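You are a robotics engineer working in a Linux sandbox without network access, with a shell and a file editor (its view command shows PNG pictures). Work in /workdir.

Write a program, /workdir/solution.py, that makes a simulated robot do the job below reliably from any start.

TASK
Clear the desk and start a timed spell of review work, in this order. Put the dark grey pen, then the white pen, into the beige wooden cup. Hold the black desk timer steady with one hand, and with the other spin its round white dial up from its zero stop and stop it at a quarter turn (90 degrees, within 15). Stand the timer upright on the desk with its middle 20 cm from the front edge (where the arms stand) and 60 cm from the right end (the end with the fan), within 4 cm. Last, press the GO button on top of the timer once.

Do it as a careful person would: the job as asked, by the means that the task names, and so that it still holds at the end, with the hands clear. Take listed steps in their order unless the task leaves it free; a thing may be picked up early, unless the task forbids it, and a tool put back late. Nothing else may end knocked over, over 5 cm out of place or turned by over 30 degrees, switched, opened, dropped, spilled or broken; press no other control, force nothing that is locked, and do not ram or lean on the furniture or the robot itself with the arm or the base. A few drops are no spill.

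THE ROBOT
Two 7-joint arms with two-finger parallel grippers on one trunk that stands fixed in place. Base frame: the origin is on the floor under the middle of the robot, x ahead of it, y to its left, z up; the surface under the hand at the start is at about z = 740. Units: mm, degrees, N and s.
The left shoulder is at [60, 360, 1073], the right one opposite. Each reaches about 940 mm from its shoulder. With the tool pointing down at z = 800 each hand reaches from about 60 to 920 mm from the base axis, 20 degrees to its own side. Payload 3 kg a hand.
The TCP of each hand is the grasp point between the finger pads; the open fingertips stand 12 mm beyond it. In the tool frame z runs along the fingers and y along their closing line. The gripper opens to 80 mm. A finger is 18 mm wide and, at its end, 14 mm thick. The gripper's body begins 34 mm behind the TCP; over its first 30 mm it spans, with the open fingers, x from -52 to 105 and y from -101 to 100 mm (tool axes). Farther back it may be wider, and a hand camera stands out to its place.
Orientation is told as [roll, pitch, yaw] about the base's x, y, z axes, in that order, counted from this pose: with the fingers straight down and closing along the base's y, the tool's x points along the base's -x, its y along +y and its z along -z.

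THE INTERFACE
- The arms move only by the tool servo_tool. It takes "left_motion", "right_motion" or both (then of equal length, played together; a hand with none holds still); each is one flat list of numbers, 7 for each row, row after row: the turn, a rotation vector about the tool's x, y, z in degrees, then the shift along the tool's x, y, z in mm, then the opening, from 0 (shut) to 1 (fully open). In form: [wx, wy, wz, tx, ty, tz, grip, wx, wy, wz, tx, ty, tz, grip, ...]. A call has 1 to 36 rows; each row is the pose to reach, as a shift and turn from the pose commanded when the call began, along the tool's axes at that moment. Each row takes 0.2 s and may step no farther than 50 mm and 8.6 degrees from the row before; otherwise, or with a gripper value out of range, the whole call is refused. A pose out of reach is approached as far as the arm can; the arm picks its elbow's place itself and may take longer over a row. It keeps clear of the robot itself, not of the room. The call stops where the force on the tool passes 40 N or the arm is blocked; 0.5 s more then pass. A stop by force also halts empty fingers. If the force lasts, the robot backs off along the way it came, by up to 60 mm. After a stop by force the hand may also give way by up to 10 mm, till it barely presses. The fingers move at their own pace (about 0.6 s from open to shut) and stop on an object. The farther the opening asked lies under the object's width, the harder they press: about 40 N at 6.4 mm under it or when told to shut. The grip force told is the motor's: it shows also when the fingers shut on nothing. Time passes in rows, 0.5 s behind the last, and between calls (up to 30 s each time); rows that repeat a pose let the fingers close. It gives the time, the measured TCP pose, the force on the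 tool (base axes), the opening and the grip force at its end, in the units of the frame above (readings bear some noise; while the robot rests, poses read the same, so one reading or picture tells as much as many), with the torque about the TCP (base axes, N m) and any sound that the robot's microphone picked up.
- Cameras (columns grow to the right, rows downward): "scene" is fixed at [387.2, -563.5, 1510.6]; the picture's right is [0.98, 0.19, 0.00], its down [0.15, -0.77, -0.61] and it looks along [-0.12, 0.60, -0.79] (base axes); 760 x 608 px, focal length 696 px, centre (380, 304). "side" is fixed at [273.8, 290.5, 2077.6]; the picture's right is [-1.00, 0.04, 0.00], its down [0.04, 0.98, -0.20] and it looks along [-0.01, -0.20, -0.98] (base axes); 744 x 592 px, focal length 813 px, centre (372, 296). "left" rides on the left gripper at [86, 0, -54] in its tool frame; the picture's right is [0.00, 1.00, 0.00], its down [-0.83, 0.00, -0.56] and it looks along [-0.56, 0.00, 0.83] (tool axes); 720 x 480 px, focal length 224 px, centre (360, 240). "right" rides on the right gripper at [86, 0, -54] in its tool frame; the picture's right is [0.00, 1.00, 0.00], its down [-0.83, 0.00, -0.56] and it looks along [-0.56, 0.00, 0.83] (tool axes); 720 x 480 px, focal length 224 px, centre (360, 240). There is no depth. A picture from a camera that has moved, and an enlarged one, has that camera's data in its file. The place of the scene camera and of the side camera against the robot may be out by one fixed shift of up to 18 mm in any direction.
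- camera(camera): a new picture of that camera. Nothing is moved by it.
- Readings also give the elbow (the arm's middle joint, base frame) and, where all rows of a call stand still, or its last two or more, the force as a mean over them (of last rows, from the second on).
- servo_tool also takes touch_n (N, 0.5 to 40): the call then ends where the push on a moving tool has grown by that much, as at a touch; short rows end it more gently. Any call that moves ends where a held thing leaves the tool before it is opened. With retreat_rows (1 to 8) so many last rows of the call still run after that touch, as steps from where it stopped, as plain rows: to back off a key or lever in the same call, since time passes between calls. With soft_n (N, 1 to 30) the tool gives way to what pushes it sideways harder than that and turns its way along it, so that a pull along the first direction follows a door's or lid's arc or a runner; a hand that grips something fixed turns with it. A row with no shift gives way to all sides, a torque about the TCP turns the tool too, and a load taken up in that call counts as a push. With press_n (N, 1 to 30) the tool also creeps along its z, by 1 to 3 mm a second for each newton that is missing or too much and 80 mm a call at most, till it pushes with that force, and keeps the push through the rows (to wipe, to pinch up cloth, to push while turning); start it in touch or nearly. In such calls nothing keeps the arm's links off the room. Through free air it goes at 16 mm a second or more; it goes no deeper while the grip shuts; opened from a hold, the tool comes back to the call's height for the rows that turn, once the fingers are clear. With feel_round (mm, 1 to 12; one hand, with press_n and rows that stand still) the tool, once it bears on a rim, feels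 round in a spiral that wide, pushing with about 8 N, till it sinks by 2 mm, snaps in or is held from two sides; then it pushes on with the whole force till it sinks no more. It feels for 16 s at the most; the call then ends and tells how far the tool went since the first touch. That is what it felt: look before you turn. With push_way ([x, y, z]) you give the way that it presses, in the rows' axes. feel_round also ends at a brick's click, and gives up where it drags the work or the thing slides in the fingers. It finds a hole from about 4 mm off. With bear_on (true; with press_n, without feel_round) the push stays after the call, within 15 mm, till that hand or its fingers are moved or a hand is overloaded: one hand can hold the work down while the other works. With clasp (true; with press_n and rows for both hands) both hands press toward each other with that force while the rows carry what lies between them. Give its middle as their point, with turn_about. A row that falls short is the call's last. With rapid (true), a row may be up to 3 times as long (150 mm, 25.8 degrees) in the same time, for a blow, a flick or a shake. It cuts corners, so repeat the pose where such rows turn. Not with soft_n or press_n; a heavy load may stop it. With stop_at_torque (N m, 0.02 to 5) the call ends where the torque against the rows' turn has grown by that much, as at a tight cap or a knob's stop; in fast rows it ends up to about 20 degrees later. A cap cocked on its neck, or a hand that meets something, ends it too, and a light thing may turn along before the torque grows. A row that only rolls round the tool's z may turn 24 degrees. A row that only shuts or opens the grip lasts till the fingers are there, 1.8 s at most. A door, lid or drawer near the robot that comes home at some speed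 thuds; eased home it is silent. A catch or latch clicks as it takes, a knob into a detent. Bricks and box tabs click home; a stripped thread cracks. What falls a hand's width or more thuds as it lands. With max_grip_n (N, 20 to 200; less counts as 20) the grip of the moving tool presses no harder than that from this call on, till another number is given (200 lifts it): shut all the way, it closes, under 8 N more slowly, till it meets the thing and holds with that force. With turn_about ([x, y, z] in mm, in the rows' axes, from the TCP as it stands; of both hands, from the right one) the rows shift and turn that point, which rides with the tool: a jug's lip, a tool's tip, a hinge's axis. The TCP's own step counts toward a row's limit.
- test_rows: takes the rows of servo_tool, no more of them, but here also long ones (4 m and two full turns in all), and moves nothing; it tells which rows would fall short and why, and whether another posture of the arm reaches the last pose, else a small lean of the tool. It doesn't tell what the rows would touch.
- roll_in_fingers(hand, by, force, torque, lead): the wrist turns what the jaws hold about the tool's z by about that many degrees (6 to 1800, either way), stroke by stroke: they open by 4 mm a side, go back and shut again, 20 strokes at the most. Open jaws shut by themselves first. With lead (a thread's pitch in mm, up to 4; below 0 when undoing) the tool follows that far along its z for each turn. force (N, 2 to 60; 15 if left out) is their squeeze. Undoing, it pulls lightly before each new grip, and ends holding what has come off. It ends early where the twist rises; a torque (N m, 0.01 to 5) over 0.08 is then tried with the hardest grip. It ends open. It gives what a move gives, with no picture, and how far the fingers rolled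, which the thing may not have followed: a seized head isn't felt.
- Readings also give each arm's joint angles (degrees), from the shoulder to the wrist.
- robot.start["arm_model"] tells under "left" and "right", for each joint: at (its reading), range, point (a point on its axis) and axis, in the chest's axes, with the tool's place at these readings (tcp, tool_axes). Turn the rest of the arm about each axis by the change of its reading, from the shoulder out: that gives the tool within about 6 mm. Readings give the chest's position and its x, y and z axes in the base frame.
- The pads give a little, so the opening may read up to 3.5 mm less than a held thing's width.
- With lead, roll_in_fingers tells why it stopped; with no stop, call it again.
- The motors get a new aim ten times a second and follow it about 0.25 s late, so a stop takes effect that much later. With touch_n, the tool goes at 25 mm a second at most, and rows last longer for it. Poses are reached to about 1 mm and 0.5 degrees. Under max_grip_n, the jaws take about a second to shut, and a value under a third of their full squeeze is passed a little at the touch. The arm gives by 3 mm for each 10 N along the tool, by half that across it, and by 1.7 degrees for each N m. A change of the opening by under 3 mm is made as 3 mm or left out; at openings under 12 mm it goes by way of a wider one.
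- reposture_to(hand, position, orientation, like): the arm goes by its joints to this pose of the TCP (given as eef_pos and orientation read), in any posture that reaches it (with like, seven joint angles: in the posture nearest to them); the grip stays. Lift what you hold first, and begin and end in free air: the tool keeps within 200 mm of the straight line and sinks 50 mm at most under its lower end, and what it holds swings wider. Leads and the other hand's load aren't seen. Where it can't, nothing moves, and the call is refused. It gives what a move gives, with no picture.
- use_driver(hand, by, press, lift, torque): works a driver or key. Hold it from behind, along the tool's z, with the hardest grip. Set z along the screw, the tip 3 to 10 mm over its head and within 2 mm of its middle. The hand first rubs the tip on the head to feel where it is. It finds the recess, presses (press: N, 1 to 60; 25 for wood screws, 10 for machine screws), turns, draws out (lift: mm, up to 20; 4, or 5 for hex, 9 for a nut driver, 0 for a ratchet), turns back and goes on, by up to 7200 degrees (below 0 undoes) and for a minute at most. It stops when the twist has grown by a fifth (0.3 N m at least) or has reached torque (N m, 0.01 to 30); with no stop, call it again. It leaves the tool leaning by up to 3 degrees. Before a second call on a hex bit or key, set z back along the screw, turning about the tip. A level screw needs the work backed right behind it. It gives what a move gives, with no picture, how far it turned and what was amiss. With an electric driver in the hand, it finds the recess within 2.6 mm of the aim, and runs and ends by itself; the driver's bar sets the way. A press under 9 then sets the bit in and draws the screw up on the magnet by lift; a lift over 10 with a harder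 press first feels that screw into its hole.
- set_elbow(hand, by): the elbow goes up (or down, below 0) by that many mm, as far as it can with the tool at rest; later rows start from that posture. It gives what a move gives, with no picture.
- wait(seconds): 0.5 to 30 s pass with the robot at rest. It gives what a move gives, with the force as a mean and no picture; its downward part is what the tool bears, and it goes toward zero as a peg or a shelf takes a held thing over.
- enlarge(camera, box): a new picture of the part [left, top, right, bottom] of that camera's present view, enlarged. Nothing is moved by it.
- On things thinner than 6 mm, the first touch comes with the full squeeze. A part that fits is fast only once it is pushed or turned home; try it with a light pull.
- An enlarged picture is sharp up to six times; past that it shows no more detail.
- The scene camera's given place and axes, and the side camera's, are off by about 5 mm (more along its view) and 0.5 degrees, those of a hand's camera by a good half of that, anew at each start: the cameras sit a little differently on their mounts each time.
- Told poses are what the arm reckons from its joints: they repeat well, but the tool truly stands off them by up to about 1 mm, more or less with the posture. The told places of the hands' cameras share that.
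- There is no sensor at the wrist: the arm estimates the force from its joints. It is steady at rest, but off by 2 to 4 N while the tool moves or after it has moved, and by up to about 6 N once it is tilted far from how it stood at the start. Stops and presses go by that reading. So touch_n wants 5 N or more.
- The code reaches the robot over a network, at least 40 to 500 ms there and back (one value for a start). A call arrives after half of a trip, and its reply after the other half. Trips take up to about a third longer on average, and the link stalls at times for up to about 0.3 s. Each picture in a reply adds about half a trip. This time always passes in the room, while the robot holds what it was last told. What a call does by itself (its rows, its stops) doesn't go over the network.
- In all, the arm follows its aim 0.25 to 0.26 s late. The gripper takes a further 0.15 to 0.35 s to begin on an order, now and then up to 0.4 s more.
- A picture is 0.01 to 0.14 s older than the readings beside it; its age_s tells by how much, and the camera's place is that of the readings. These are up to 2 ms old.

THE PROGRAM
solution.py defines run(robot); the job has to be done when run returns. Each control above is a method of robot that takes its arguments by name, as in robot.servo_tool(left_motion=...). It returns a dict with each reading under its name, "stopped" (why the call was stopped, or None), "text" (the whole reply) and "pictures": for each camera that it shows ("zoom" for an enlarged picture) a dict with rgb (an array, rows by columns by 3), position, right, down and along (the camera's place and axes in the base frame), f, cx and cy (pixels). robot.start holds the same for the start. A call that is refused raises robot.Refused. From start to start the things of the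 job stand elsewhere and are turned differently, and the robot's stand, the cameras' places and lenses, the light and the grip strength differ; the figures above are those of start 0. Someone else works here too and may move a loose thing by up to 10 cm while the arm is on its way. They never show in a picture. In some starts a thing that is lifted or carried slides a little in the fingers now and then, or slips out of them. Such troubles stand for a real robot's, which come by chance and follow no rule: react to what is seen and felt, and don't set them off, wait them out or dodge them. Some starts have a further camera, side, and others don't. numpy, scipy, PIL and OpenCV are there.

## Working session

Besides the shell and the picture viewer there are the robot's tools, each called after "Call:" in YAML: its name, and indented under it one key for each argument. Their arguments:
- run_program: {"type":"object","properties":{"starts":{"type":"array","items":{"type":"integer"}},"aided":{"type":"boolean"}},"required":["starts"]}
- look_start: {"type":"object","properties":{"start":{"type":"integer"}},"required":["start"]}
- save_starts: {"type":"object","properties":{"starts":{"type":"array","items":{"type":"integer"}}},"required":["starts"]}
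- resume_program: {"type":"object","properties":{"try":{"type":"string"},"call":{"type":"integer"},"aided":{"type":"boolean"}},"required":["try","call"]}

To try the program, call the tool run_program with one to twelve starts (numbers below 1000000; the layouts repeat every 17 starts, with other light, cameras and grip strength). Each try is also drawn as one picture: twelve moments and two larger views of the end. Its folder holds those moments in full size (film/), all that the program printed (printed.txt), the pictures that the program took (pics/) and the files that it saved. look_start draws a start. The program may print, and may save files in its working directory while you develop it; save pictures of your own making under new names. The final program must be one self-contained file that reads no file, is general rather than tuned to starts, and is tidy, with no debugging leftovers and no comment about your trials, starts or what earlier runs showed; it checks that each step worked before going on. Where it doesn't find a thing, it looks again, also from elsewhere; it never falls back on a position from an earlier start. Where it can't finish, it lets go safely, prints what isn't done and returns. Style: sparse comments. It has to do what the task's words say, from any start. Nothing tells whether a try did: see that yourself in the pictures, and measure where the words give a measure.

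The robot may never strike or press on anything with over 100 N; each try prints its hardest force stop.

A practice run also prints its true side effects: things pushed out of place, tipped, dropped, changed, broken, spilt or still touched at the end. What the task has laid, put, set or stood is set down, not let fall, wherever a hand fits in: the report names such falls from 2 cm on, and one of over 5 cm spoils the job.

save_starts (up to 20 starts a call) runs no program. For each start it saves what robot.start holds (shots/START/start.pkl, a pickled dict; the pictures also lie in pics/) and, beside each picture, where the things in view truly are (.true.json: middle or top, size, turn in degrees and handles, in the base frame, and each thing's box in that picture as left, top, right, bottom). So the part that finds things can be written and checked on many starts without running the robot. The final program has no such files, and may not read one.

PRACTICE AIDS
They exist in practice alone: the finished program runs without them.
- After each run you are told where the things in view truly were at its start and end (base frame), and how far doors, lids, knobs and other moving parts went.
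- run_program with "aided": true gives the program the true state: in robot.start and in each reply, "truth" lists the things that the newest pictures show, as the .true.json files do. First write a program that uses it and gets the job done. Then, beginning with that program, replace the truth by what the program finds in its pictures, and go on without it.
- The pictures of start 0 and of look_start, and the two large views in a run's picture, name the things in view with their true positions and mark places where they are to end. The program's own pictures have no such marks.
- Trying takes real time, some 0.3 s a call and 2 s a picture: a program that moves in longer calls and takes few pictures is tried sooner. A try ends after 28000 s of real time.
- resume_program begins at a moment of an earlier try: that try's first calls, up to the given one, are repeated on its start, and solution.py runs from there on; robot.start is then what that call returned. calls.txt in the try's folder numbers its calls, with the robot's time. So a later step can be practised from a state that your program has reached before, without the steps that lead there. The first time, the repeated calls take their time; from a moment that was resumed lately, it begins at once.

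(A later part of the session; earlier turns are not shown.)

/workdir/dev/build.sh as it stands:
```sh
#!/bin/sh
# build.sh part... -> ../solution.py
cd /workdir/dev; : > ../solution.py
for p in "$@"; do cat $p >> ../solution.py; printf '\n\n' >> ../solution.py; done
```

Call:
run_program:
  starts: [200,201,202,203,204,205,206,207,208,209,210,211]

```text
start 200: the program ran to its end; ended at 432 s after 256 calls; force stops 1, the hardest at 40 N; side effects: none; picture: runs/031_start200/film.png
truly, at the start (base frame, mm): pen middle [536.0, 389.0, 744.0], turned -74.0 degrees; wooden pen cup middle [400.0, -156.0, 782.0], turned 7.0 degrees; pen middle [405.0, 27.0, 745.0], turned 22.0 degrees; desk timer middle [576.0, 47.0, 782.0], turned -109.0 degrees; timer dial middle [559.0, 82.0, 784.0], turned to 0.0 degrees (shut 0.0, open 300.0); desk front strip top [470.0, 300.0, 740.0], turned -90.0 degrees; timer start button middle [566.0, 19.0, 823.0], slid to -0.0 (shut 0.0, open 2.0); rubber stamp middle [720.0, -330.0, 779.0], turned -85.0 degrees; booklet middle [743.0, 432.0, 747.0], its own corners [[739.0, 306.0, 743.0], [746.0, 310.0, 745.0], [634.0, 488.0, 740.0], [628.0, 484.0, 740.0]], 52% lying open; note sheet middle [752.0, 419.0, 749.0], its own corners [[735.0, 311.0, 743.0], [853.0, 376.0, 752.0], [769.0, 526.0, 752.0], [652.0, 461.0, 741.0]], 100% lying open; right arrow key middle [774.0, 310.0, 746.0], slid to -0.0 (shut 0.0, open 1.0); up arrow key middle [791.0, 333.0, 747.0], slid to -0.0 (shut 0.0, open 1.0); letter z key middle [774.0, 522.0, 747.0], slid to -0.0 (shut 0.0, open 1.0); control key middle [752.0, 560.0, 746.0], slid to -0.0 (shut 0.0, open 1.0); letter d key middle [796.0, 495.0, 748.0], slid to -0.0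 (shut 0.0, open 1.0); right shift key middle [793.0, 311.0, 747.0], slid to -0.0 (shut 0.0, open 1.0)
truly, at the end (base frame, mm): pen middle [391.0, -160.0, 804.0], turned 174.0 degrees; wooden pen cup middle [400.0, -156.0, 782.0], turned 7.0 degrees; pen middle [385.0, -149.0, 806.0], turned 4.0 degrees; desk timer middle [539.0, 3.0, 782.0], turned 40.0 degrees; timer dial middle [535.0, -36.0, 784.0], turned to 88.7 degrees (shut 0.0, open 300.0); desk front strip top [470.0, 300.0, 740.0], turned -90.0 degrees; timer start button middle [562.0, 23.0, 823.0], slid to -0.0 (shut 0.0, open 2.0)
truly, parts that move: timer dial turns from 0 (shut) to 300 (open) degrees: 0 at the start, 0 to 88.7 on the way, 88.7 at the end; timer start button slides from 0 (shut) to 2 (open) mm: -0 at the start, -0 to 1.2 on the way, -0 at the end; right arrow key slides from 0 (shut) to 1 (open) mm: -0 at the start, -0 to -0 on the way, -0 at the end; up arrow key slides from 0 (shut) to 1 (open) mm: -0 at the start, -0 to -0 on the way, -0 at the end; letter z key slides from 0 (shut) to 1 (open) mm: -0 at the start, -0 to -0 on the way, -0 at the end; control key slides from 0 (shut) to 1 (open) mm: -0 at the start, -0 to -0 on the way, -0 at the end; letter d key slides from 0 (shut) to 1 (open) mm: -0 at the start, -0 to -0 on the way, -0 at the end; right shift key slides from 0 (shut) to 1 (open) mm: -0 at the start, -0 to -0 on the way, -0 at the end
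Setback: the dark grey pen is not where it was.
Setback: it slipped out of the fingers.
Setback: the dark grey pen is not in the cup.
Setback: the fingers missed the pen.
Setback: the dark grey pen is not in the cup.
Setback: the dark grey pen is not in the cup.
Done.

start 201: the program ran to its end; ended at 275 s after 146 calls; force stops 0; side effects: none; picture: runs/031_start201/film.png
truly, at the start (base frame, mm): pen middle [460.0, 408.0, 744.0], turned 171.0 degrees; wooden pen cup middle [281.0, -118.0, 782.0], turned -47.0 degrees; pen middle [376.0, 4.0, 745.0], turned -28.0 degrees; desk timer middle [439.0, 232.0, 782.0], turned -64.0 degrees; timer dial middle [402.0, 245.0, 784.0], turned to 0.0 degrees (shut 0.0, open 300.0); desk front strip top [370.0, 300.0, 740.0], turned -90.0 degrees; timer start button middle [452.0, 205.0, 823.0], slid to -0.0 (shut 0.0, open 2.0); note sheet middle [652.0, 419.0, 749.0], its own corners [[635.0, 311.0, 743.0], [753.0, 376.0, 752.0], [669.0, 527.0, 752.0], [552.0, 461.0, 741.0]], 100% lying open; booklet middle [643.0, 432.0, 747.0], its own corners [[639.0, 306.0, 743.0], [646.0, 310.0, 745.0], [534.0, 488.0, 740.0], [528.0, 484.0, 740.0]], 52% lying open
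truly, at the end (base frame, mm): pen middle [263.0, -114.0, 812.0], turned -19.0 degrees; wooden pen cup middle [281.0, -118.0, 782.0], turned -47.0 degrees; pen middle [275.0, -116.0, 806.0], turned 21.0 degrees; desk timer middle [442.0, -1.0, 782.0], turned 20.0 degrees; timer dial middle [425.0, -37.0, 784.0], turned to 88.8 degrees (shut 0.0, open 300.0); desk front strip top [370.0, 300.0, 740.0], turned -90.0 degrees; timer start button middle [470.0, 10.0, 823.0], slid to -0.0 (shut 0.0, open 2.0); rubber stamp middle [620.0, -330.0, 779.0], turned -85.0 degrees
truly, parts that move: timer dial turns from 0 (shut) to 300 (open) degrees: 0 at the start, 0 to 88.8 on the way, 88.8 at the end; timer start button slides from 0 (shut) to 2 (open) mm: -0 at the start, -0 to 1.3 on the way, -0 at the end; right arrow key slides from 0 (shut) to 1 (open) mm: -0 at the start, -0 to -0 on the way, -0 at the end; up arrow key slides from 0 (shut) to 1 (open) mm: -0 at the start, -0 to -0 on the way, -0 at the end; right shift key slides from 0 (shut) to 1 (open) mm: -0 at the start, -0 to -0 on the way, -0 at the end; quote key slides from 0 (shut) to 1 (open) mm: -0 at the start, -0 to -0 on the way, -0 at the end; control key slides from 0 (shut) to 1 (open) mm: -0 at the start, -0 to -0 on the way, -0 at the end; letter s key slides from 0 (shut) to 1 (open) mm: -0 at the start, -0 to -0 on the way, -0 at the end
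Setback: the white pen is not where it was.
Done.

start 202: the program ran to its end; ended at 397 s after 186 calls; force stops 0; side effects: none; picture: runs/031_start202/film.png
truly, at the start (base frame, mm): pen middle [433.0, 192.0, 744.0], turned 141.0 degrees; wooden pen cup middle [520.0, -307.0, 782.0], turned 102.0 degrees; pen middle [591.0, 23.0, 745.0], turned -75.0 degrees; desk timer middle [497.0, -47.0, 782.0], turned -53.0 degrees; timer dial middle [458.0, -42.0, 784.0], turned to 0.0 degrees (shut 0.0, open 300.0); desk front strip top [470.0, 300.0, 740.0], turned -90.0 degrees; timer start button middle [515.0, -71.0, 823.0], slid to -0.0 (shut 0.0, open 2.0); right arrow key middle [774.0, 310.0, 746.0], slid to -0.0 (shut 0.0, open 1.0); rubber stamp middle [720.0, -330.0, 779.0], turned -85.0 degrees; right shift key middle [793.0, 311.0, 747.0], slid to -0.0 (shut 0.0, open 1.0); computer mouse middle [825.0, 206.0, 758.0], turned -77.0 degrees; up arrow key middle [791.0, 333.0, 747.0], slid to -0.0 (shut 0.0, open 1.0); left mouse button middle [855.0, 210.0, 771.0], slid to -0.0 (shut 0.0, open 1.0); enter key middle [812.0, 318.0, 748.0], slid to -0.0 (shut 0.0, open 1.0); note sheet middle [752.0, 419.0, 749.0], its own corners [[735.0, 311.0, 743.0], [853.0, 376.0, 752.0], [769.0, 526.0, 752.0], [652.0, 461.0, 741.0]], 100% lying open; quote key middle [809.0, 344.0, 748.0], slid to -0.0 (shut 0.0, open 1.0)
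truly, at the end (base frame, mm): pen middle [516.0, -323.0, 811.0], turned 79.0 degrees; wooden pen cup middle [520.0, -307.0, 782.0], turned 102.0 degrees; pen middle [509.0, -315.0, 804.0], turned 76.0 degrees; desk timer middle [540.0, -3.0, 782.0], turned 40.0 degrees; timer dial middle [536.0, -42.0, 784.0], turned to 91.9 degrees (shut 0.0, open 300.0); desk front strip top [470.0, 300.0, 740.0], turned -90.0 degrees; timer start button middle [563.0, 16.0, 823.0], slid to -0.0 (shut 0.0, open 2.0)
truly, parts that move: timer dial turns from 0 (shut) to 300 (open) degrees: 0 at the start, 0 to 92 on the way, 91.9 at the end; timer start button slides from 0 (shut) to 2 (open) mm: -0 at the start, -0 to 1.2 on the way, -0 at the end; right arrow key slides from 0 (shut) to 1 (open) mm: -0 at the start, -0 to -0 on the way, -0 at the end; right shift key slides from 0 (shut) to 1 (open) mm: -0 at the start, -0 to -0 on the way, -0 at the end; up arrow key slides from 0 (shut) to 1 (open) mm: -0 at the start, -0 to -0 on the way, -0 at the end; left mouse button slides from 0 (shut) to 1 (open) mm: -0 at the start, -0 to -0 on the way, -0 at the end; enter key slides from 0 (shut) to 1 (open) mm: -0 at the start, -0 to -0 on the way, -0 at the end; quote key slides from 0 (shut) to 1 (open) mm: -0 at the start, -0 to -0 on the way, -0 at the end
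Setback: the dark grey pen is not where it was.
Setback: it slipped out of the fingers.
Setback: it slipped out of the fingers.
Done.

start 203: the program ran to its end; ended at 255 s after 122 calls; force stops 0; side effects: none; picture: runs/031_start203/film.png
truly, at the start (base frame, mm): pen middle [388.0, 433.0, 744.0], turned 110.0 degrees; wooden pen cup middle [381.0, -61.0, 782.0], turned -23.0 degrees; pen middle [505.0, -318.0, 745.0], turned -44.0 degrees; desk timer middle [541.0, 1.0, 782.0], turned 56.0 degrees; timer dial middle [548.0, -38.0, 784.0], turned to 0.0 degrees (shut 0.0, open 300.0); desk front strip top [470.0, 250.0, 740.0], turned -90.0 degrees; timer start button middle [558.0, 26.0, 823.0], slid to -0.0 (shut 0.0, open 2.0); rubber stamp middle [720.0, -380.0, 779.0], turned -85.0 degrees; note sheet middle [752.0, 369.0, 749.0], its own corners [[735.0, 261.0, 743.0], [852.0, 326.0, 752.0], [769.0, 477.0, 752.0], [652.0, 411.0, 741.0]], 100% lying open; booklet middle [743.0, 382.0, 747.0], its own corners [[739.0, 256.0, 743.0], [746.0, 260.0, 745.0], [634.0, 438.0, 740.0], [628.0, 434.0, 740.0]], 52% lying open; down arrow key middle [772.0, 281.0, 746.0], slid to -0.0 (shut 0.0, open 1.0); right arrow key middle [774.0, 260.0, 746.0], slid to -0.0 (shut 0.0, open 1.0); up arrow key middle [791.0, 283.0, 747.0], slid to -0.0 (shut 0.0, open 1.0); right shift key middle [793.0, 262.0, 747.0], slid to -0.0 (shut 0.0, open 1.0); quote key middle [809.0, 294.0, 748.0], slid to -0.0 (shut 0.0, open 1.0); enter key middle [812.0, 268.0, 748.0], slid to -0.0 (shut 0.0, open 1.0)
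truly, at the end (base frame, mm): pen middle [365.0, -56.0, 811.0], turned -30.0 degrees; wooden pen cup middle [381.0, -61.0, 782.0], turned -23.0 degrees; pen middle [379.0, -54.0, 799.0], turned 149.0 degrees; desk timer middle [540.0, -48.0, 782.0], turned 20.0 degrees; timer dial middle [523.0, -84.0, 784.0], turned to 88.6 degrees (shut 0.0, open 300.0); desk front strip top [470.0, 250.0, 740.0], turned -90.0 degrees; timer start button middle [568.0, -37.0, 823.0], slid to -0.0 (shut 0.0, open 2.0)
truly, parts that move: timer dial turns from 0 (shut) to 300 (open) degrees: 0 at the start, 0 to 88.6 on the way, 88.6 at the end; timer start button slides from 0 (shut) to 2 (open) mm: -0 at the start, -0 to 1.3 on the way, -0 at the end; down arrow key slides from 0 (shut) to 1 (open) mm: -0 at the start, -0 to -0 on the way, -0 at the end; right arrow key slides from 0 (shut) to 1 (open) mm: -0 at the start, -0 to -0 on the way, -0 at the end; up arrow key slides from 0 (shut) to 1 (open) mm: -0 at the start, -0 to -0 on the way, -0 at the end; right shift key slides from 0 (shut) to 1 (open) mm: -0 at the start, -0 to -0 on the way, -0 at the end; quote key slides from 0 (shut) to 1 (open) mm: -0 at the start, -0 to -0 on the way, -0 at the end; enter key slides from 0 (shut) to 1 (open) mm: -0 at the start, -0 to -0 on the way, -0 at the end
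Done.

start 204: the program ran to its end; ended at 382 s after 228 calls; force stops 0; side effects: none; picture: runs/031_start204/film.png
truly, at the start (base frame, mm): pen middle [450.0, 327.0, 744.0], turned 147.0 degrees; wooden pen cup middle [432.0, -277.0, 782.0], turned 150.0 degrees; pen middle [446.0, -96.0, 745.0], turned 91.0 degrees; desk timer middle [316.0, 10.0, 782.0], turned 78.0 degrees; timer dial middle [338.0, -23.0, 784.0], turned to 0.0 degrees (shut 0.0, open 300.0); desk front strip top [420.0, 250.0, 740.0], turned -90.0 degrees; timer start button middle [322.0, 39.0, 823.0], slid to -0.0 (shut 0.0, open 2.0); right arrow key middle [724.0, 260.0, 746.0], slid to -0.0 (shut 0.0, open 1.0); right shift key middle [743.0, 261.0, 747.0], slid to -0.0 (shut 0.0, open 1.0); up arrow key middle [741.0, 283.0, 747.0], slid to -0.0 (shut 0.0, open 1.0); note sheet middle [702.0, 369.0, 749.0], its own corners [[685.0, 261.0, 743.0], [803.0, 326.0, 752.0], [719.0, 477.0, 752.0], [602.0, 411.0, 741.0]], 100% lying open; enter key middle [762.0, 268.0, 748.0], slid to -0.0 (shut 0.0, open 1.0); rubber stamp middle [670.0, -380.0, 779.0], turned -85.0 degrees; quote key middle [759.0, 294.0, 748.0], slid to -0.0 (shut 0.0, open 1.0); booklet middle [693.0, 382.0, 747.0], its own corners [[689.0, 256.0, 743.0], [696.0, 260.0, 745.0], [584.0, 438.0, 740.0], [578.0, 434.0, 740.0]], 52% lying open; computer mouse middle [775.0, 156.0, 758.0], turned -77.0 degrees
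truly, at the end (base frame, mm): pen middle [420.0, -289.0, 811.0], turned 51.0 degrees; wooden pen cup middle [432.0, -277.0, 782.0], turned 150.0 degrees; pen middle [422.0, -277.0, 802.0], turned 36.0 degrees; desk timer middle [493.0, -48.0, 782.0], turned 40.0 degrees; timer dial middle [490.0, -88.0, 784.0], turned to 88.6 degrees (shut 0.0, open 300.0); desk front strip top [420.0, 250.0, 740.0], turned -90.0 degrees; timer start button middle [516.0, -29.0, 823.0], slid to -0.0 (shut 0.0, open 2.0)
truly, parts that move: timer dial turns from 0 (shut) to 300 (open) degrees: 0 at the start, 0 to 88.6 on the way, 88.6 at the end; timer start button slides from 0 (shut) to 2 (open) mm: -0 at the start, -0 to 1.3 on the way, -0 at the end; right arrow key slides from 0 (shut) to 1 (open) mm: -0 at the start, -0 to -0 on the way, -0 at the end; right shift key slides from 0 (shut) to 1 (open) mm: -0 at the start, -0 to -0 on the way, -0 at the end; up arrow key slides from 0 (shut) to 1 (open) mm: -0 at the start, -0 to -0 on the way, -0 at the end; enter key slides from 0 (shut) to 1 (open) mm: -0 at the start, -0 to -0 on the way, -0 at the end; quote key slides from 0 (shut) to 1 (open) mm: -0 at the start, -0 to -0 on the way, -0 at the end; left mouse button slides from 0 (shut) to 1 (open) mm: -0 at the start, -0 to -0 on the way, -0 at the end
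Setback: it slipped out of the fingers.
Setback: the white pen is not where it was.
Setback: it slipped out of the fingers.
Setback: it slipped out of the fingers.
Setback: the left arm did not get through: stopped in row 11 (left hand): the force on the tool changed by as much as was asked; the commanded pose now lies on the row's line, as far along as the tool got.
Done.

start 205: the program ran to its end; ended at 274 s after 140 calls; force stops 0; side effects: none; picture: runs/031_start205/film.png
truly, at the start (base frame, mm): pen middle [472.0, 347.0, 744.0], turned -150.0 degrees; wooden pen cup middle [502.0, -301.0, 782.0], turned 169.0 degrees; pen middle [502.0, -64.0, 745.0], turned 162.0 degrees; desk timer middle [584.0, 52.0, 782.0], turned -64.0 degrees; timer dial middle [547.0, 65.0, 784.0], turned to 0.0 degrees (shut 0.0, open 300.0); desk front strip top [470.0, 300.0, 740.0], turned -90.0 degrees; timer start button middle [597.0, 25.0, 823.0], slid to -0.0 (shut 0.0, open 2.0); right arrow key middle [774.0, 310.0, 746.0], slid to -0.0 (shut 0.0, open 1.0); right shift key middle [793.0, 311.0, 747.0], slid to -0.0 (shut 0.0, open 1.0); up arrow key middle [791.0, 333.0, 747.0], slid to -0.0 (shut 0.0, open 1.0); note sheet middle [752.0, 419.0, 749.0], its own corners [[735.0, 311.0, 743.0], [853.0, 376.0, 752.0], [769.0, 526.0, 752.0], [652.0, 461.0, 741.0]], 100% lying open; booklet middle [743.0, 432.0, 747.0], its own corners [[739.0, 306.0, 743.0], [746.0, 310.0, 745.0], [634.0, 488.0, 740.0], [628.0, 484.0, 740.0]], 52% lying open; enter key middle [812.0, 318.0, 748.0], slid to -0.0 (shut 0.0, open 1.0); quote key middle [809.0, 344.0, 748.0], slid to -0.0 (shut 0.0, open 1.0); computer mouse middle [825.0, 206.0, 758.0],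 turned -77.0 degrees; hash key middle [831.0, 313.0, 749.0], slid to -0.0 (shut 0.0, open 1.0)
truly, at the end (base frame, mm): pen middle [494.0, -317.0, 812.0], turned 63.0 degrees; wooden pen cup middle [502.0, -301.0, 782.0], turned 169.0 degrees; pen middle [496.0, -300.0, 799.0], turned -155.0 degrees; desk timer middle [538.0, -1.0, 782.0], turned 40.0 degrees; timer dial middle [535.0, -40.0, 784.0], turned to 89.4 degrees (shut 0.0, open 300.0); desk front strip top [470.0, 300.0, 740.0], turned -90.0 degrees; timer start button middle [561.0, 18.0, 823.0], slid to -0.0 (shut 0.0, open 2.0)
truly, parts that move: timer dial turns from 0 (shut) to 300 (open) degrees: 0 at the start, 0 to 89.5 on the way, 89.4 at the end; timer start button slides from 0 (shut) to 2 (open) mm: -0 at the start, -0 to 1.2 on the way, -0 at the end; right arrow key slides from 0 (shut) to 1 (open) mm: -0 at the start, -0 to -0 on the way, -0 at the end; right shift key slides from 0 (shut) to 1 (open) mm: -0 at the start, -0 to -0 on the way, -0 at the end; up arrow key slides from 0 (shut) to 1 (open) mm: -0 at the start, -0 to -0 on the way, -0 at the end; enter key slides from 0 (shut) to 1 (open) mm: -0 at the start, -0 to -0 on the way, -0 at the end; quote key slides from 0 (shut) to 1 (open) mm: -0 at the start, -0 to -0 on the way, -0 at the end; hash key slides from 0 (shut) to 1 (open) mm: -0 at the start, -0 to -0 on the way, -0 at the end
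Setback: the white pen is not where it was.
Done.

start 206: the program ran to its end; ended at 362 s after 167 calls; force stops 0; side effects: none; picture: runs/031_start206/film.png
truly, at the start (base frame, mm): pen middle [417.0, 186.0, 744.0], turned -4.0 degrees; wooden pen cup middle [379.0, -327.0, 782.0], turned 125.0 degrees; pen middle [339.0, -224.0, 745.0], turned 27.0 degrees; desk timer middle [379.0, 95.0, 782.0], turned 104.0 degrees; timer dial middle [413.0, 75.0, 784.0], turned to 0.0 degrees (shut 0.0, open 300.0); desk front strip top [370.0, 250.0, 740.0], turned -90.0 degrees; timer start button middle [372.0, 124.0, 823.0], slid to -0.0 (shut 0.0, open 2.0); right arrow key middle [674.0, 260.0, 746.0], slid to -0.0 (shut 0.0, open 1.0); down arrow key middle [672.0, 281.0, 746.0], slid to -0.0 (shut 0.0, open 1.0); right shift key middle [693.0, 261.0, 747.0], slid to -0.0 (shut 0.0, open 1.0); up arrow key middle [691.0, 283.0, 747.0], slid to -0.0 (shut 0.0, open 1.0); enter key middle [712.0, 268.0, 748.0], slid to -0.0 (shut 0.0, open 1.0); quote key middle [709.0, 294.0, 748.0], slid to -0.0 (shut 0.0, open 1.0); hash key middle [731.0, 263.0, 749.0], slid to -0.0 (shut 0.0, open 1.0); right bracket key middle [729.0, 281.0, 749.0], slid to -0.0 (shut 0.0, open 1.0); left mouse button middle [755.0, 160.0, 771.0], slid to -0.0 (shut 0.0, open 1.0)
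truly, at the end (base frame, mm): pen middle [371.0, -332.0, 804.0], turned -163.0 degrees; wooden pen cup middle [379.0, -327.0, 782.0], turned 125.0 degrees; pen middle [362.0, -325.0, 806.0], turned -159.0 degrees; desk timer middle [439.0, -51.0, 782.0], turned 40.0 degrees; timer dial middle [436.0, -90.0, 784.0], turned to 89.6 degrees (shut 0.0, open 300.0); desk front strip top [370.0, 250.0, 740.0], turned -90.0 degrees; timer start button middle [462.0, -31.0, 823.0], slid to -0.0 (shut 0.0, open 2.0); rubber stamp middle [620.0, -380.0, 779.0], turned -85.0 degrees
truly, parts that move: timer dial turns from 0 (shut) to 300 (open) degrees: 0 at the start, 0 to 89.6 on the way, 89.6 at the end; timer start button slides from 0 (shut) to 2 (open) mm: -0 at the start, -0 to 1.3 on the way, -0 at the end; right arrow key slides from 0 (shut) to 1 (open) mm: -0 at the start, -0 to -0 on the way, -0 at the end; down arrow key slides from 0 (shut) to 1 (open) mm: -0 at the start, -0 to -0 on the way, -0 at the end; right shift key slides from 0 (shut) to 1 (open) mm: -0 at the start, -0 to -0 on the way, -0 at the end; up arrow key slides from 0 (shut) to 1 (open) mm: -0 at the start, -0 to -0 on the way, -0 at the end; enter key slides from 0 (shut) to 1 (open) mm: -0 at the start, -0 to -0 on the way, -0 at the end; quote key slides from 0 (shut) to 1 (open) mm: -0 at the start, -0 to -0 on the way, -0 at the end
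Setback: the timer is not where it was.
Done.

start 207: the program ran to its end; ended at 239 s after 127 calls; force stops 1, the hardest at 40 N; side effects: none; picture: runs/031_start207/film.png
truly, at the start (base frame, mm): pen middle [364.0, 432.0, 744.0], turned 96.0 degrees; wooden pen cup middle [517.0, -235.0, 782.0], turned -148.0 degrees; pen middle [333.0, -154.0, 745.0], turned -123.0 degrees; desk timer middle [476.0, 54.0, 782.0], turned 67.0 degrees; timer dial middle [491.0, 17.0, 784.0], turned to 0.0 degrees (shut 0.0, open 300.0); desk front strip top [420.0, 250.0, 740.0], turned -90.0 degrees; timer start button middle [488.0, 82.0, 823.0], slid to -0.0 (shut 0.0, open 2.0); right arrow key middle [724.0, 260.0, 746.0], slid to -0.0 (shut 0.0, open 1.0); right shift key middle [743.0, 261.0, 747.0], slid to -0.0 (shut 0.0, open 1.0); up arrow key middle [741.0, 283.0, 747.0], slid to -0.0 (shut 0.0, open 1.0)
truly, at the end (base frame, mm): pen middle [514.0, -243.0, 804.0], turned -117.0 degrees; wooden pen cup middle [517.0, -235.0, 782.0], turned -148.0 degrees; pen middle [502.0, -240.0, 804.0], turned 79.0 degrees; desk timer middle [491.0, -49.0, 782.0], turned 40.0 degrees; timer dial middle [488.0, -88.0, 784.0], turned to 89.5 degrees (shut 0.0, open 300.0); desk front strip top [420.0, 250.0, 740.0], turned -90.0 degrees; timer start button middle [514.0, -30.0, 823.0], slid to -0.0 (shut 0.0, open 2.0)
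truly, parts that move: timer dial turns from 0 (shut) to 300 (open) degrees: 0 at the start, 0 to 89.5 on the way, 89.5 at the end; timer start button slides from 0 (shut) to 2 (open) mm: -0 at the start, -0 to 1.3 on the way, -0 at the end; right arrow key slides from 0 (shut) to 1 (open) mm: -0 at the start, -0 to -0 on the way, -0 at the end; right shift key slides from 0 (shut) to 1 (open) mm: -0 at the start, -0 to -0 on the way, -0 at the end; up arrow key slides from 0 (shut) to 1 (open) mm: -0 at the start, -0 to -0 on the way, -0 at the end; control key slides from 0 (shut) to 1 (open) mm: -0 at the start, -0 to -0 on the way, -0 at the end; left shift key slides from 0 (shut) to 1 (open) mm: -0 at the start, -0 to -0 on the way, -0 at the end; letter z key slides from 0 (shut) to 1 (open) mm: -0 at the start, -0 to -0 on the way, -0 at the end
Done.

start 208: the program ran to its end; ended at 261 s after 127 calls; force stops 0; side effects: none; picture: runs/031_start208/film.png
truly, at the start (base frame, mm): pen middle [401.0, 390.0, 744.0], turned 96.0 degrees; wooden pen cup middle [468.0, -346.0, 782.0], turned -132.0 degrees; pen middle [384.0, -97.0, 745.0], turned 148.0 degrees; desk timer middle [540.0, -24.0, 782.0], turned -107.0 degrees; timer dial middle [522.0, 11.0, 784.0], turned to 0.0 degrees (shut 0.0, open 300.0); desk front strip top [420.0, 200.0, 740.0], turned -90.0 degrees; timer start button middle [531.0, -53.0, 823.0], slid to -0.0 (shut 0.0, open 2.0); right arrow key middle [724.0, 210.0, 746.0], slid to -0.0 (shut 0.0, open 1.0); note sheet middle [702.0, 319.0, 749.0], its own corners [[685.0, 211.0, 743.0], [803.0, 276.0, 752.0], [719.0, 427.0, 752.0], [602.0, 361.0, 741.0]], 100% lying open; mouse back button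 middle [766.0, 129.0, 767.0], slid to -0.0 (shut 0.0, open 1.0); right shift key middle [743.0, 211.0, 747.0], slid to -0.0 (shut 0.0, open 1.0); up arrow key middle [741.0, 233.0, 747.0], slid to -0.0 (shut 0.0, open 1.0); booklet middle [693.0, 332.0, 747.0], its own corners [[689.0, 206.0, 743.0], [696.0, 210.0, 745.0], [584.0, 388.0, 740.0], [578.0, 384.0, 740.0]], 52% lying open; enter key middle [762.0, 218.0, 748.0], slid to -0.0 (shut 0.0, open 1.0); quote key middle [759.0, 244.0, 748.0], slid to -0.0 (shut 0.0, open 1.0); computer mouse middle [775.0, 106.0, 758.0], turned -77.0 degrees
truly, at the end (base frame, mm): pen middle [464.0, -362.0, 811.0], turned 74.0 degrees; wooden pen cup middle [468.0, -346.0, 782.0], turned -132.0 degrees; pen middle [462.0, -347.0, 799.0], turned -139.0 degrees; desk timer middle [491.0, -98.0, 782.0], turned 40.0 degrees; timer dial middle [487.0, -137.0, 784.0], turned to 88.3 degrees (shut 0.0, open 300.0); desk front strip top [420.0, 200.0, 740.0], turned -90.0 degrees; timer start button middle [514.0, -79.0, 823.0], slid to -0.0 (shut 0.0, open 2.0)
truly, parts that move: timer dial turns from 0 (shut) to 300 (open) degrees: 0 at the start, 0 to 88.6 on the way, 88.3 at the end; timer start button slides from 0 (shut) to 2 (open) mm: -0 at the start, -0 to 1.2 on the way, -0 at the end; right arrow key slides from 0 (shut) to 1 (open) mm: -0 at the start, -0 to -0 on the way, -0 at the end; mouse back button slides from 0 (shut) to 1 (open) mm: -0 at the start, -0 to -0 on the way, -0 at the end; right shift key slides from 0 (shut) to 1 (open) mm: -0 at the start, -0 to -0 on the way, -0 at the end; up arrow key slides from 0 (shut) to 1 (open) mm: -0 at the start, -0 to -0 on the way, -0 at the end; enter key slides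 from 0 (shut) to 1 (open) mm: -0 at the start, -0 to -0 on the way, -0 at the end; quote key slides from 0 (shut) to 1 (open) mm: -0 at the start, -0 to -0 on the way, -0 at the end
Done.

start 209: the program ran to its end; ended at 253 s after 130 calls; force stops 0; side effects: none; picture: runs/031_start209/film.png
truly, at the start (base frame, mm): pen middle [547.0, 253.0, 744.0], turned 109.0 degrees; wooden pen cup middle [446.0, -281.0, 782.0], turned -171.0 degrees; pen middle [385.0, 31.0, 745.0], turned -139.0 degrees; desk timer middle [509.0, 81.0, 782.0], turned -43.0 degrees; timer dial middle [469.0, 79.0, 784.0], turned to 0.0 degrees (shut 0.0, open 300.0); desk front strip top [420.0, 250.0, 740.0], turned -90.0 degrees; timer start button middle [531.0, 61.0, 823.0], slid to -0.0 (shut 0.0, open 2.0); right arrow key middle [724.0, 260.0, 746.0], slid to -0.0 (shut 0.0, open 1.0); down arrow key middle [722.0, 281.0, 746.0], slid to -0.0 (shut 0.0, open 1.0); note sheet middle [702.0, 369.0, 749.0], its own corners [[685.0, 261.0, 743.0], [803.0, 326.0, 752.0], [719.0, 477.0, 752.0], [602.0, 411.0, 741.0]], 100% lying open; booklet middle [693.0, 382.0, 747.0], its own corners [[689.0, 256.0, 743.0], [696.0, 260.0, 745.0], [584.0, 438.0, 740.0], [578.0, 434.0, 740.0]], 52% lying open; right shift key middle [743.0, 261.0, 747.0], slid to -0.0 (shut 0.0, open 1.0); up arrow key middle [741.0, 283.0, 747.0], slid to -0.0 (shut 0.0, open 1.0); rubber stamp middle [670.0, -380.0, 779.0], turned -85.0 degrees; enter key middle [762.0, 268.0, 748.0], slid to -0.0 (shut 0.0, open 1.0); quote key middle [759.0, 294.0, 748.0], slid to -0.0 (shut 0.0, open 1.0)
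truly, at the end (base frame, mm): pen middle [440.0, -288.0, 804.0], turned -138.0 degrees; wooden pen cup middle [446.0, -281.0, 782.0], turned -171.0 degrees; pen middle [433.0, -277.0, 801.0], turned -126.0 degrees; desk timer middle [492.0, -54.0, 782.0], turned 40.0 degrees; timer dial middle [488.0, -93.0, 784.0], turned to 89.4 degrees (shut 0.0, open 300.0); desk front strip top [420.0, 250.0, 740.0], turned -90.0 degrees; timer start button middle [515.0, -34.0, 823.0], slid to -0.0 (shut 0.0, open 2.0)
truly, parts that move: timer dial turns from 0 (shut) to 300 (open) degrees: 0 at the start, 0 to 89.4 on the way, 89.4 at the end; timer start button slides from 0 (shut) to 2 (open) mm: -0 at the start, -0 to 1.2 on the way, -0 at the end; right arrow key slides from 0 (shut) to 1 (open) mm: -0 at the start, -0 to -0 on the way, -0 at the end; down arrow key slides from 0 (shut) to 1 (open) mm: -0 at the start, -0 to -0 on the way, -0 at the end; right shift key slides from 0 (shut) to 1 (open) mm: -0 at the start, -0 to -0 on the way, -0 at the end; up arrow key slides from 0 (shut) to 1 (open) mm: -0 at the start, -0 to -0 on the way, -0 at the end; enter key slides from 0 (shut) to 1 (open) mm: -0 at the start, -0 to -0 on the way, -0 at the end; quote key slides from 0 (shut) to 1 (open) mm: -0 at the start, -0 to -0 on the way, -0 at the end
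Done.

start 210: the program ran to its end; ended at 238 s after 126 calls; force stops 0; side effects: none; picture: runs/031_start210/film.png
truly, at the start (base frame, mm): pen middle [406.0, 200.0, 744.0], turned 152.0 degrees; wooden pen cup middle [458.0, -176.0, 782.0], turned -90.0 degrees; pen middle [337.0, -337.0, 745.0], turned -52.0 degrees; desk timer middle [519.0, -61.0, 782.0], turned 83.0 degrees; timer dial middle [544.0, -92.0, 784.0], turned to 0.0 degrees (shut 0.0, open 300.0); desk front strip top [420.0, 250.0, 740.0], turned -90.0 degrees; timer start button middle [522.0, -31.0, 823.0], slid to -0.0 (shut 0.0, open 2.0); right arrow key middle [724.0, 260.0, 746.0], slid to -0.0 (shut 0.0, open 1.0); left mouse button middle [805.0, 160.0, 771.0], slid to -0.0 (shut 0.0, open 1.0); down arrow key middle [722.0, 281.0, 746.0], slid to -0.0 (shut 0.0, open 1.0); computer mouse middle [775.0, 156.0, 758.0], turned -77.0 degrees; right shift key middle [743.0, 261.0, 747.0], slid to -0.0 (shut 0.0, open 1.0); up arrow key middle [741.0, 283.0, 747.0], slid to -0.0 (shut 0.0, open 1.0); enter key middle [762.0, 268.0, 748.0], slid to -0.0 (shut 0.0, open 1.0); right mouse button middle [810.0, 139.0, 763.0], slid to -0.0 (shut 0.0, open 1.0); scroll wheel middle [813.0, 148.0, 762.0], turned to 0.0 degrees (shut 0.0, open 360.0)
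truly, at the end (base frame, mm): pen middle [463.0, -191.0, 810.0], turned 101.0 degrees; wooden pen cup middle [458.0, -176.0, 782.0], turned -90.0 degrees; pen middle [452.0, -179.0, 799.0], turned -123.0 degrees; desk timer middle [490.0, -47.0, 782.0], turned 40.0 degrees; timer dial middle [486.0, -87.0, 784.0], turned to 89.6 degrees (shut 0.0, open 300.0); desk front strip top [420.0, 250.0, 740.0], turned -90.0 degrees; timer start button middle [513.0, -28.0, 823.0], slid to -0.0 (shut 0.0, open 2.0)
truly, parts that move: timer dial turns from 0 (shut) to 300 (open) degrees: 0 at the start, 0 to 89.6 on the way, 89.6 at the end; timer start button slides from 0 (shut) to 2 (open) mm: -0 at the start, -0 to 1.3 on the way, -0 at the end; right arrow key slides from 0 (shut) to 1 (open) mm: -0 at the start, -0 to -0 on the way, -0 at the end; left mouse button slides from 0 (shut) to 1 (open) mm: -0 at the start, -0 to -0 on the way, -0 at the end; down arrow key slides from 0 (shut) to 1 (open) mm: -0 at the start, -0 to -0 on the way, -0 at the end; right shift key slides from 0 (shut) to 1 (open) mm: -0 at the start, -0 to -0 on the way, -0 at the end; up arrow key slides from 0 (shut) to 1 (open) mm: -0 at the start, -0 to -0 on the way, -0 at the end; enter key slides from 0 (shut) to 1 (open) mm: -0 at the start, -0 to -0 on the way, -0 at the end
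Done.

start 211: the program ran to its end; ended at 253 s after 127 calls; force stops 0; side effects: none; picture: runs/031_start211/film.png
truly, at the start (base frame, mm): pen middle [428.0, 318.0, 744.0], turned 88.0 degrees; wooden pen cup middle [538.0, -280.0, 782.0], turned -3.0 degrees; pen middle [383.0, -307.0, 745.0], turned -94.0 degrees; desk timer middle [515.0, -76.0, 782.0], turned -20.0 degrees; timer dial middle [479.0, -93.0, 784.0], turned to 0.0 degrees (shut 0.0, open 300.0); desk front strip top [420.0, 250.0, 740.0], turned -90.0 degrees; timer start button middle [543.0, -86.0, 823.0], slid to -0.0 (shut 0.0, open 2.0); left mouse button middle [805.0, 160.0, 771.0], slid to -0.0 (shut 0.0, open 1.0); computer mouse middle [775.0, 156.0, 758.0], turned -77.0 degrees; right mouse button middle [810.0, 139.0, 763.0], slid to -0.0 (shut 0.0, open 1.0); right arrow key middle [724.0, 260.0, 746.0], slid to -0.0 (shut 0.0, open 1.0); right shift key middle [743.0, 262.0, 747.0], slid to -0.0 (shut 0.0, open 1.0); down arrow key middle [722.0, 281.0, 746.0], slid to -0.0 (shut 0.0, open 1.0); enter key middle [762.0, 268.0, 748.0], slid to -0.0 (shut 0.0, open 1.0); hash key middle [781.0, 263.0, 749.0], slid to -0.0 (shut 0.0, open 1.0); up arrow key middle [741.0, 283.0, 747.0], slid to -0.0 (shut 0.0, open 1.0)
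truly, at the end (base frame, mm): pen middle [527.0, -293.0, 811.0], turned 61.0 degrees; wooden pen cup middle [538.0, -280.0, 782.0], turned -3.0 degrees; pen middle [529.0, -279.0, 802.0], turned 27.0 degrees; desk timer middle [487.0, -47.0, 782.0], turned 40.0 degrees; timer dial middle [484.0, -87.0, 784.0], turned to 88.3 degrees (shut 0.0, open 300.0); desk front strip top [420.0, 250.0, 740.0], turned -90.0 degrees; timer start button middle [510.0, -28.0, 823.0], slid to -0.0 (shut 0.0, open 2.0)
truly, parts that move: timer dial turns from 0 (shut) to 300 (open) degrees: 0 at the start, 0 to 88.3 on the way, 88.3 at the end; timer start button slides from 0 (shut) to 2 (open) mm: -0 at the start, -0 to 1.2 on the way, -0 at the end; left mouse button slides from 0 (shut) to 1 (open) mm: -0 at the start, -0 to -0 on the way, -0 at the end; right mouse button slides from 0 (shut) to 1 (open) mm: -0 at the start, -0 to -0 on the way, -0 at the end; right arrow key slides from 0 (shut) to 1 (open) mm: -0 at the start, -0 to -0 on the way, -0 at the end; right shift key slides from 0 (shut) to 1 (open) mm: -0 at the start, -0 to -0 on the way, -0 at the end; down arrow key slides from 0 (shut) to 1 (open) mm: -0 at the start, -0 to -0 on the way, -0 at the end; enter key slides from 0 (shut) to 1 (open) mm: -0 at the start, -0 to -0 on the way, -0 at the end
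Done.
```

```bash
cd /workdir; sed -n 1,125p runs/031_start200/calls.txt | awk '{printf "%s:%s:%s ", $1,$2,substr($4,1,3)}'; echo; ls runs/031_start200/pics | grep png | head -90 | tr '\n' ' '; ls runs/031_start200
```

```text
1:2.4:ser 2:4.4:ser 3:4.5:cam 4:4.7:cam 5:7.4:enl 6:8.0:enl 7:8.5:enl 8:12.0:ser 9:15.8:ser 10:15.8:cam 11:17.5:ser 12:17.6:cam 13:19.0:ser 14:20.9:ser 15:21.7:ser 16:22.5:ser 17:26.3:ser 18:29.5:ser 19:29.6:cam 20:29.7:cam 21:32.1:enl 22:32.7:enl 23:33.3:enl 24:37.3:ser 25:40.1:ser 26:40.1:cam 27:41.8:ser 28:41.9:cam 29:43.9:ser 30:47.2:ser 31:48.0:ser 32:49.3:ser 33:49.4:cam 34:51.6:ser 35:51.7:cam 36:54.0:ser 37:54.8:ser 38:55.6:ser 39:56.8:ser 40:58.1:ser 41:61.5:ser 42:64.0:ser 43:64.0:cam 44:64.1:cam 45:66.5:enl 46:67.1:enl 47:67.6:enl 48:68.2:enl 49:68.8:enl 50:69.4:enl 51:72.8:ser 52:76.3:ser 53:76.4:enl 54:80.7:ser 55:87.1:ser 56:87.2:enl 57:88.0:ser 58:88.8:ser 59:89.6:ser 60:90.5:ser 61:95.1:ser 62:97.9:ser 63:98.0:cam 64:98.1:cam 65:100.7:enl 66:101.3:enl 67:101.8:enl 68:102.3:enl 69:102.9:enl 70:103.5:enl 71:107.4:ser 72:112.2:ser 73:112.2:cam 74:113.9:ser 75:114.0:cam 76:116.0:ser 77:119.5:ser 78:120.3:ser 79:121.3:ser 80:122.1:ser 81:122.9:ser 82:124.1:ser 83:126.2:ser 84:129.6:ser 85:133.0:ser 86:133.1:cam 87:133.2:cam 88:135.7:enl 89:136.2:enl 90:136.9:enl 91:137.6:enl 92:138.2:enl 93:138.8:enl 94:142.7:ser 95:144.9:ser 96:145.0:enl 97:148.7:ser 98:155.1:ser 99:155.2:enl 100:156.0:ser 101:156.8:ser 102:157.6:ser 103:158.3:ser 104:162.8:ser 105:165.2:ser 106:165.3:cam 107:165.4:cam 108:167.9:enl 109:168.5:enl 110:169.1:enl 111:169.7:enl 112:170.3:enl 113:170.9:enl 114:174.3:ser 115:177.7:ser 116:177.8:enl 117:182.3:ser 118:188.7:ser 119:188.7:enl 120:189.6:ser 121:190.4:ser 122:191.1:ser 123:191.9:ser 124:196.5:ser 125:199.3:ser 
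000_left.png 000_right.png 000_scene.png 000_side.png 003_left.png 004_right.png 005_zoom.png 007_zoom.png 008_zoom.png 012_left.png 014_left.png 023_left.png 024_right.png 025_zoom.png 027_zoom.png 028_zoom.png 032_left.png 034_left.png 041_left.png 043_left.png 053_left.png 054_right.png 055_zoom.png 056_zoom.png 058_zoom.png 059_zoom.png 060_zoom.png 061_zoom.png 065_zoom.png 070_zoom.png 078_left.png 079_right.png 080_zoom.png 082_zoom.png 083_zoom.png 084_zoom.png 085_zoom.png 086_zoom.png 090_right.png 093_right.png 106_left.png 107_right.png 108_zoom.png 109_zoom.png 110_zoom.png 112_zoom.png 113_zoom.png 114_zoom.png 118_zoom.png 122_zoom.png 130_left.png 131_right.png 132_zoom.png 133_zoom.png 134_zoom.png 135_zoom.png 136_zoom.png 137_zoom.png 141_zoom.png 145_zoom.png 153_left.png 154_right.png 155_zoom.png 156_zoom.png 157_zoom.png 158_zoom.png 159_zoom.png 160_zoom.png 164_left.png 166_left.png 171_left.png 174_left.png 176_left.png 178_left.png 180_left.png 183_left.png 191_zoom.png 194_left.png 195_right.png 196_zoom.png 197_zoom.png 198_zoom.png 202_left.png 204_left.png 209_left.png 211_left.png 214_left.png 216_left.png 218_left.png 220_left.png calls.txt
film
film.png
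pics
printed.txt
solution.py
```

View /workdir/runs/031_start200/film.png

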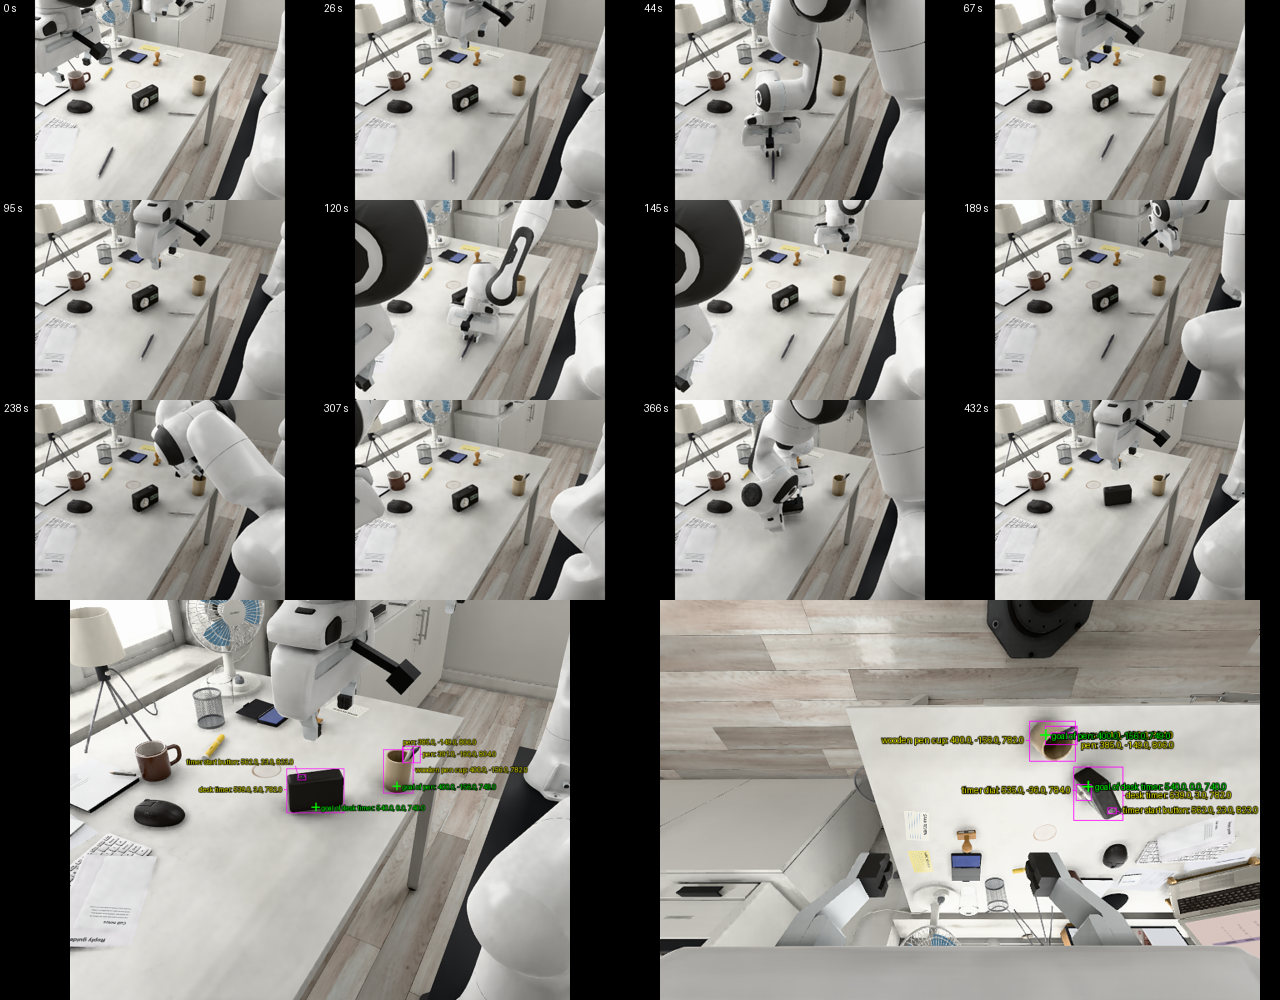

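```bash
cd /workdir/dev; sh build.sh a_head.py b_arm.py c_vision.py d_job.py z_log.py; cd ..; python3 - <<'EOF'
from PIL import Image
import numpy as np
r='runs/031_start200/pics/'
ims=[np.array(Image.open(r+n).convert('RGB').resize((480,320))) for n in ('055_zoom.png','056_zoom.png','053_left.png','080_zoom.png','090_right.png','093_right.png')]
Image.fromarray(np.vstack([np.hstack(ims[:3]),np.hstack(ims[3:])])).save('v/p200.png')
EOF
```

```text
(no output)
```

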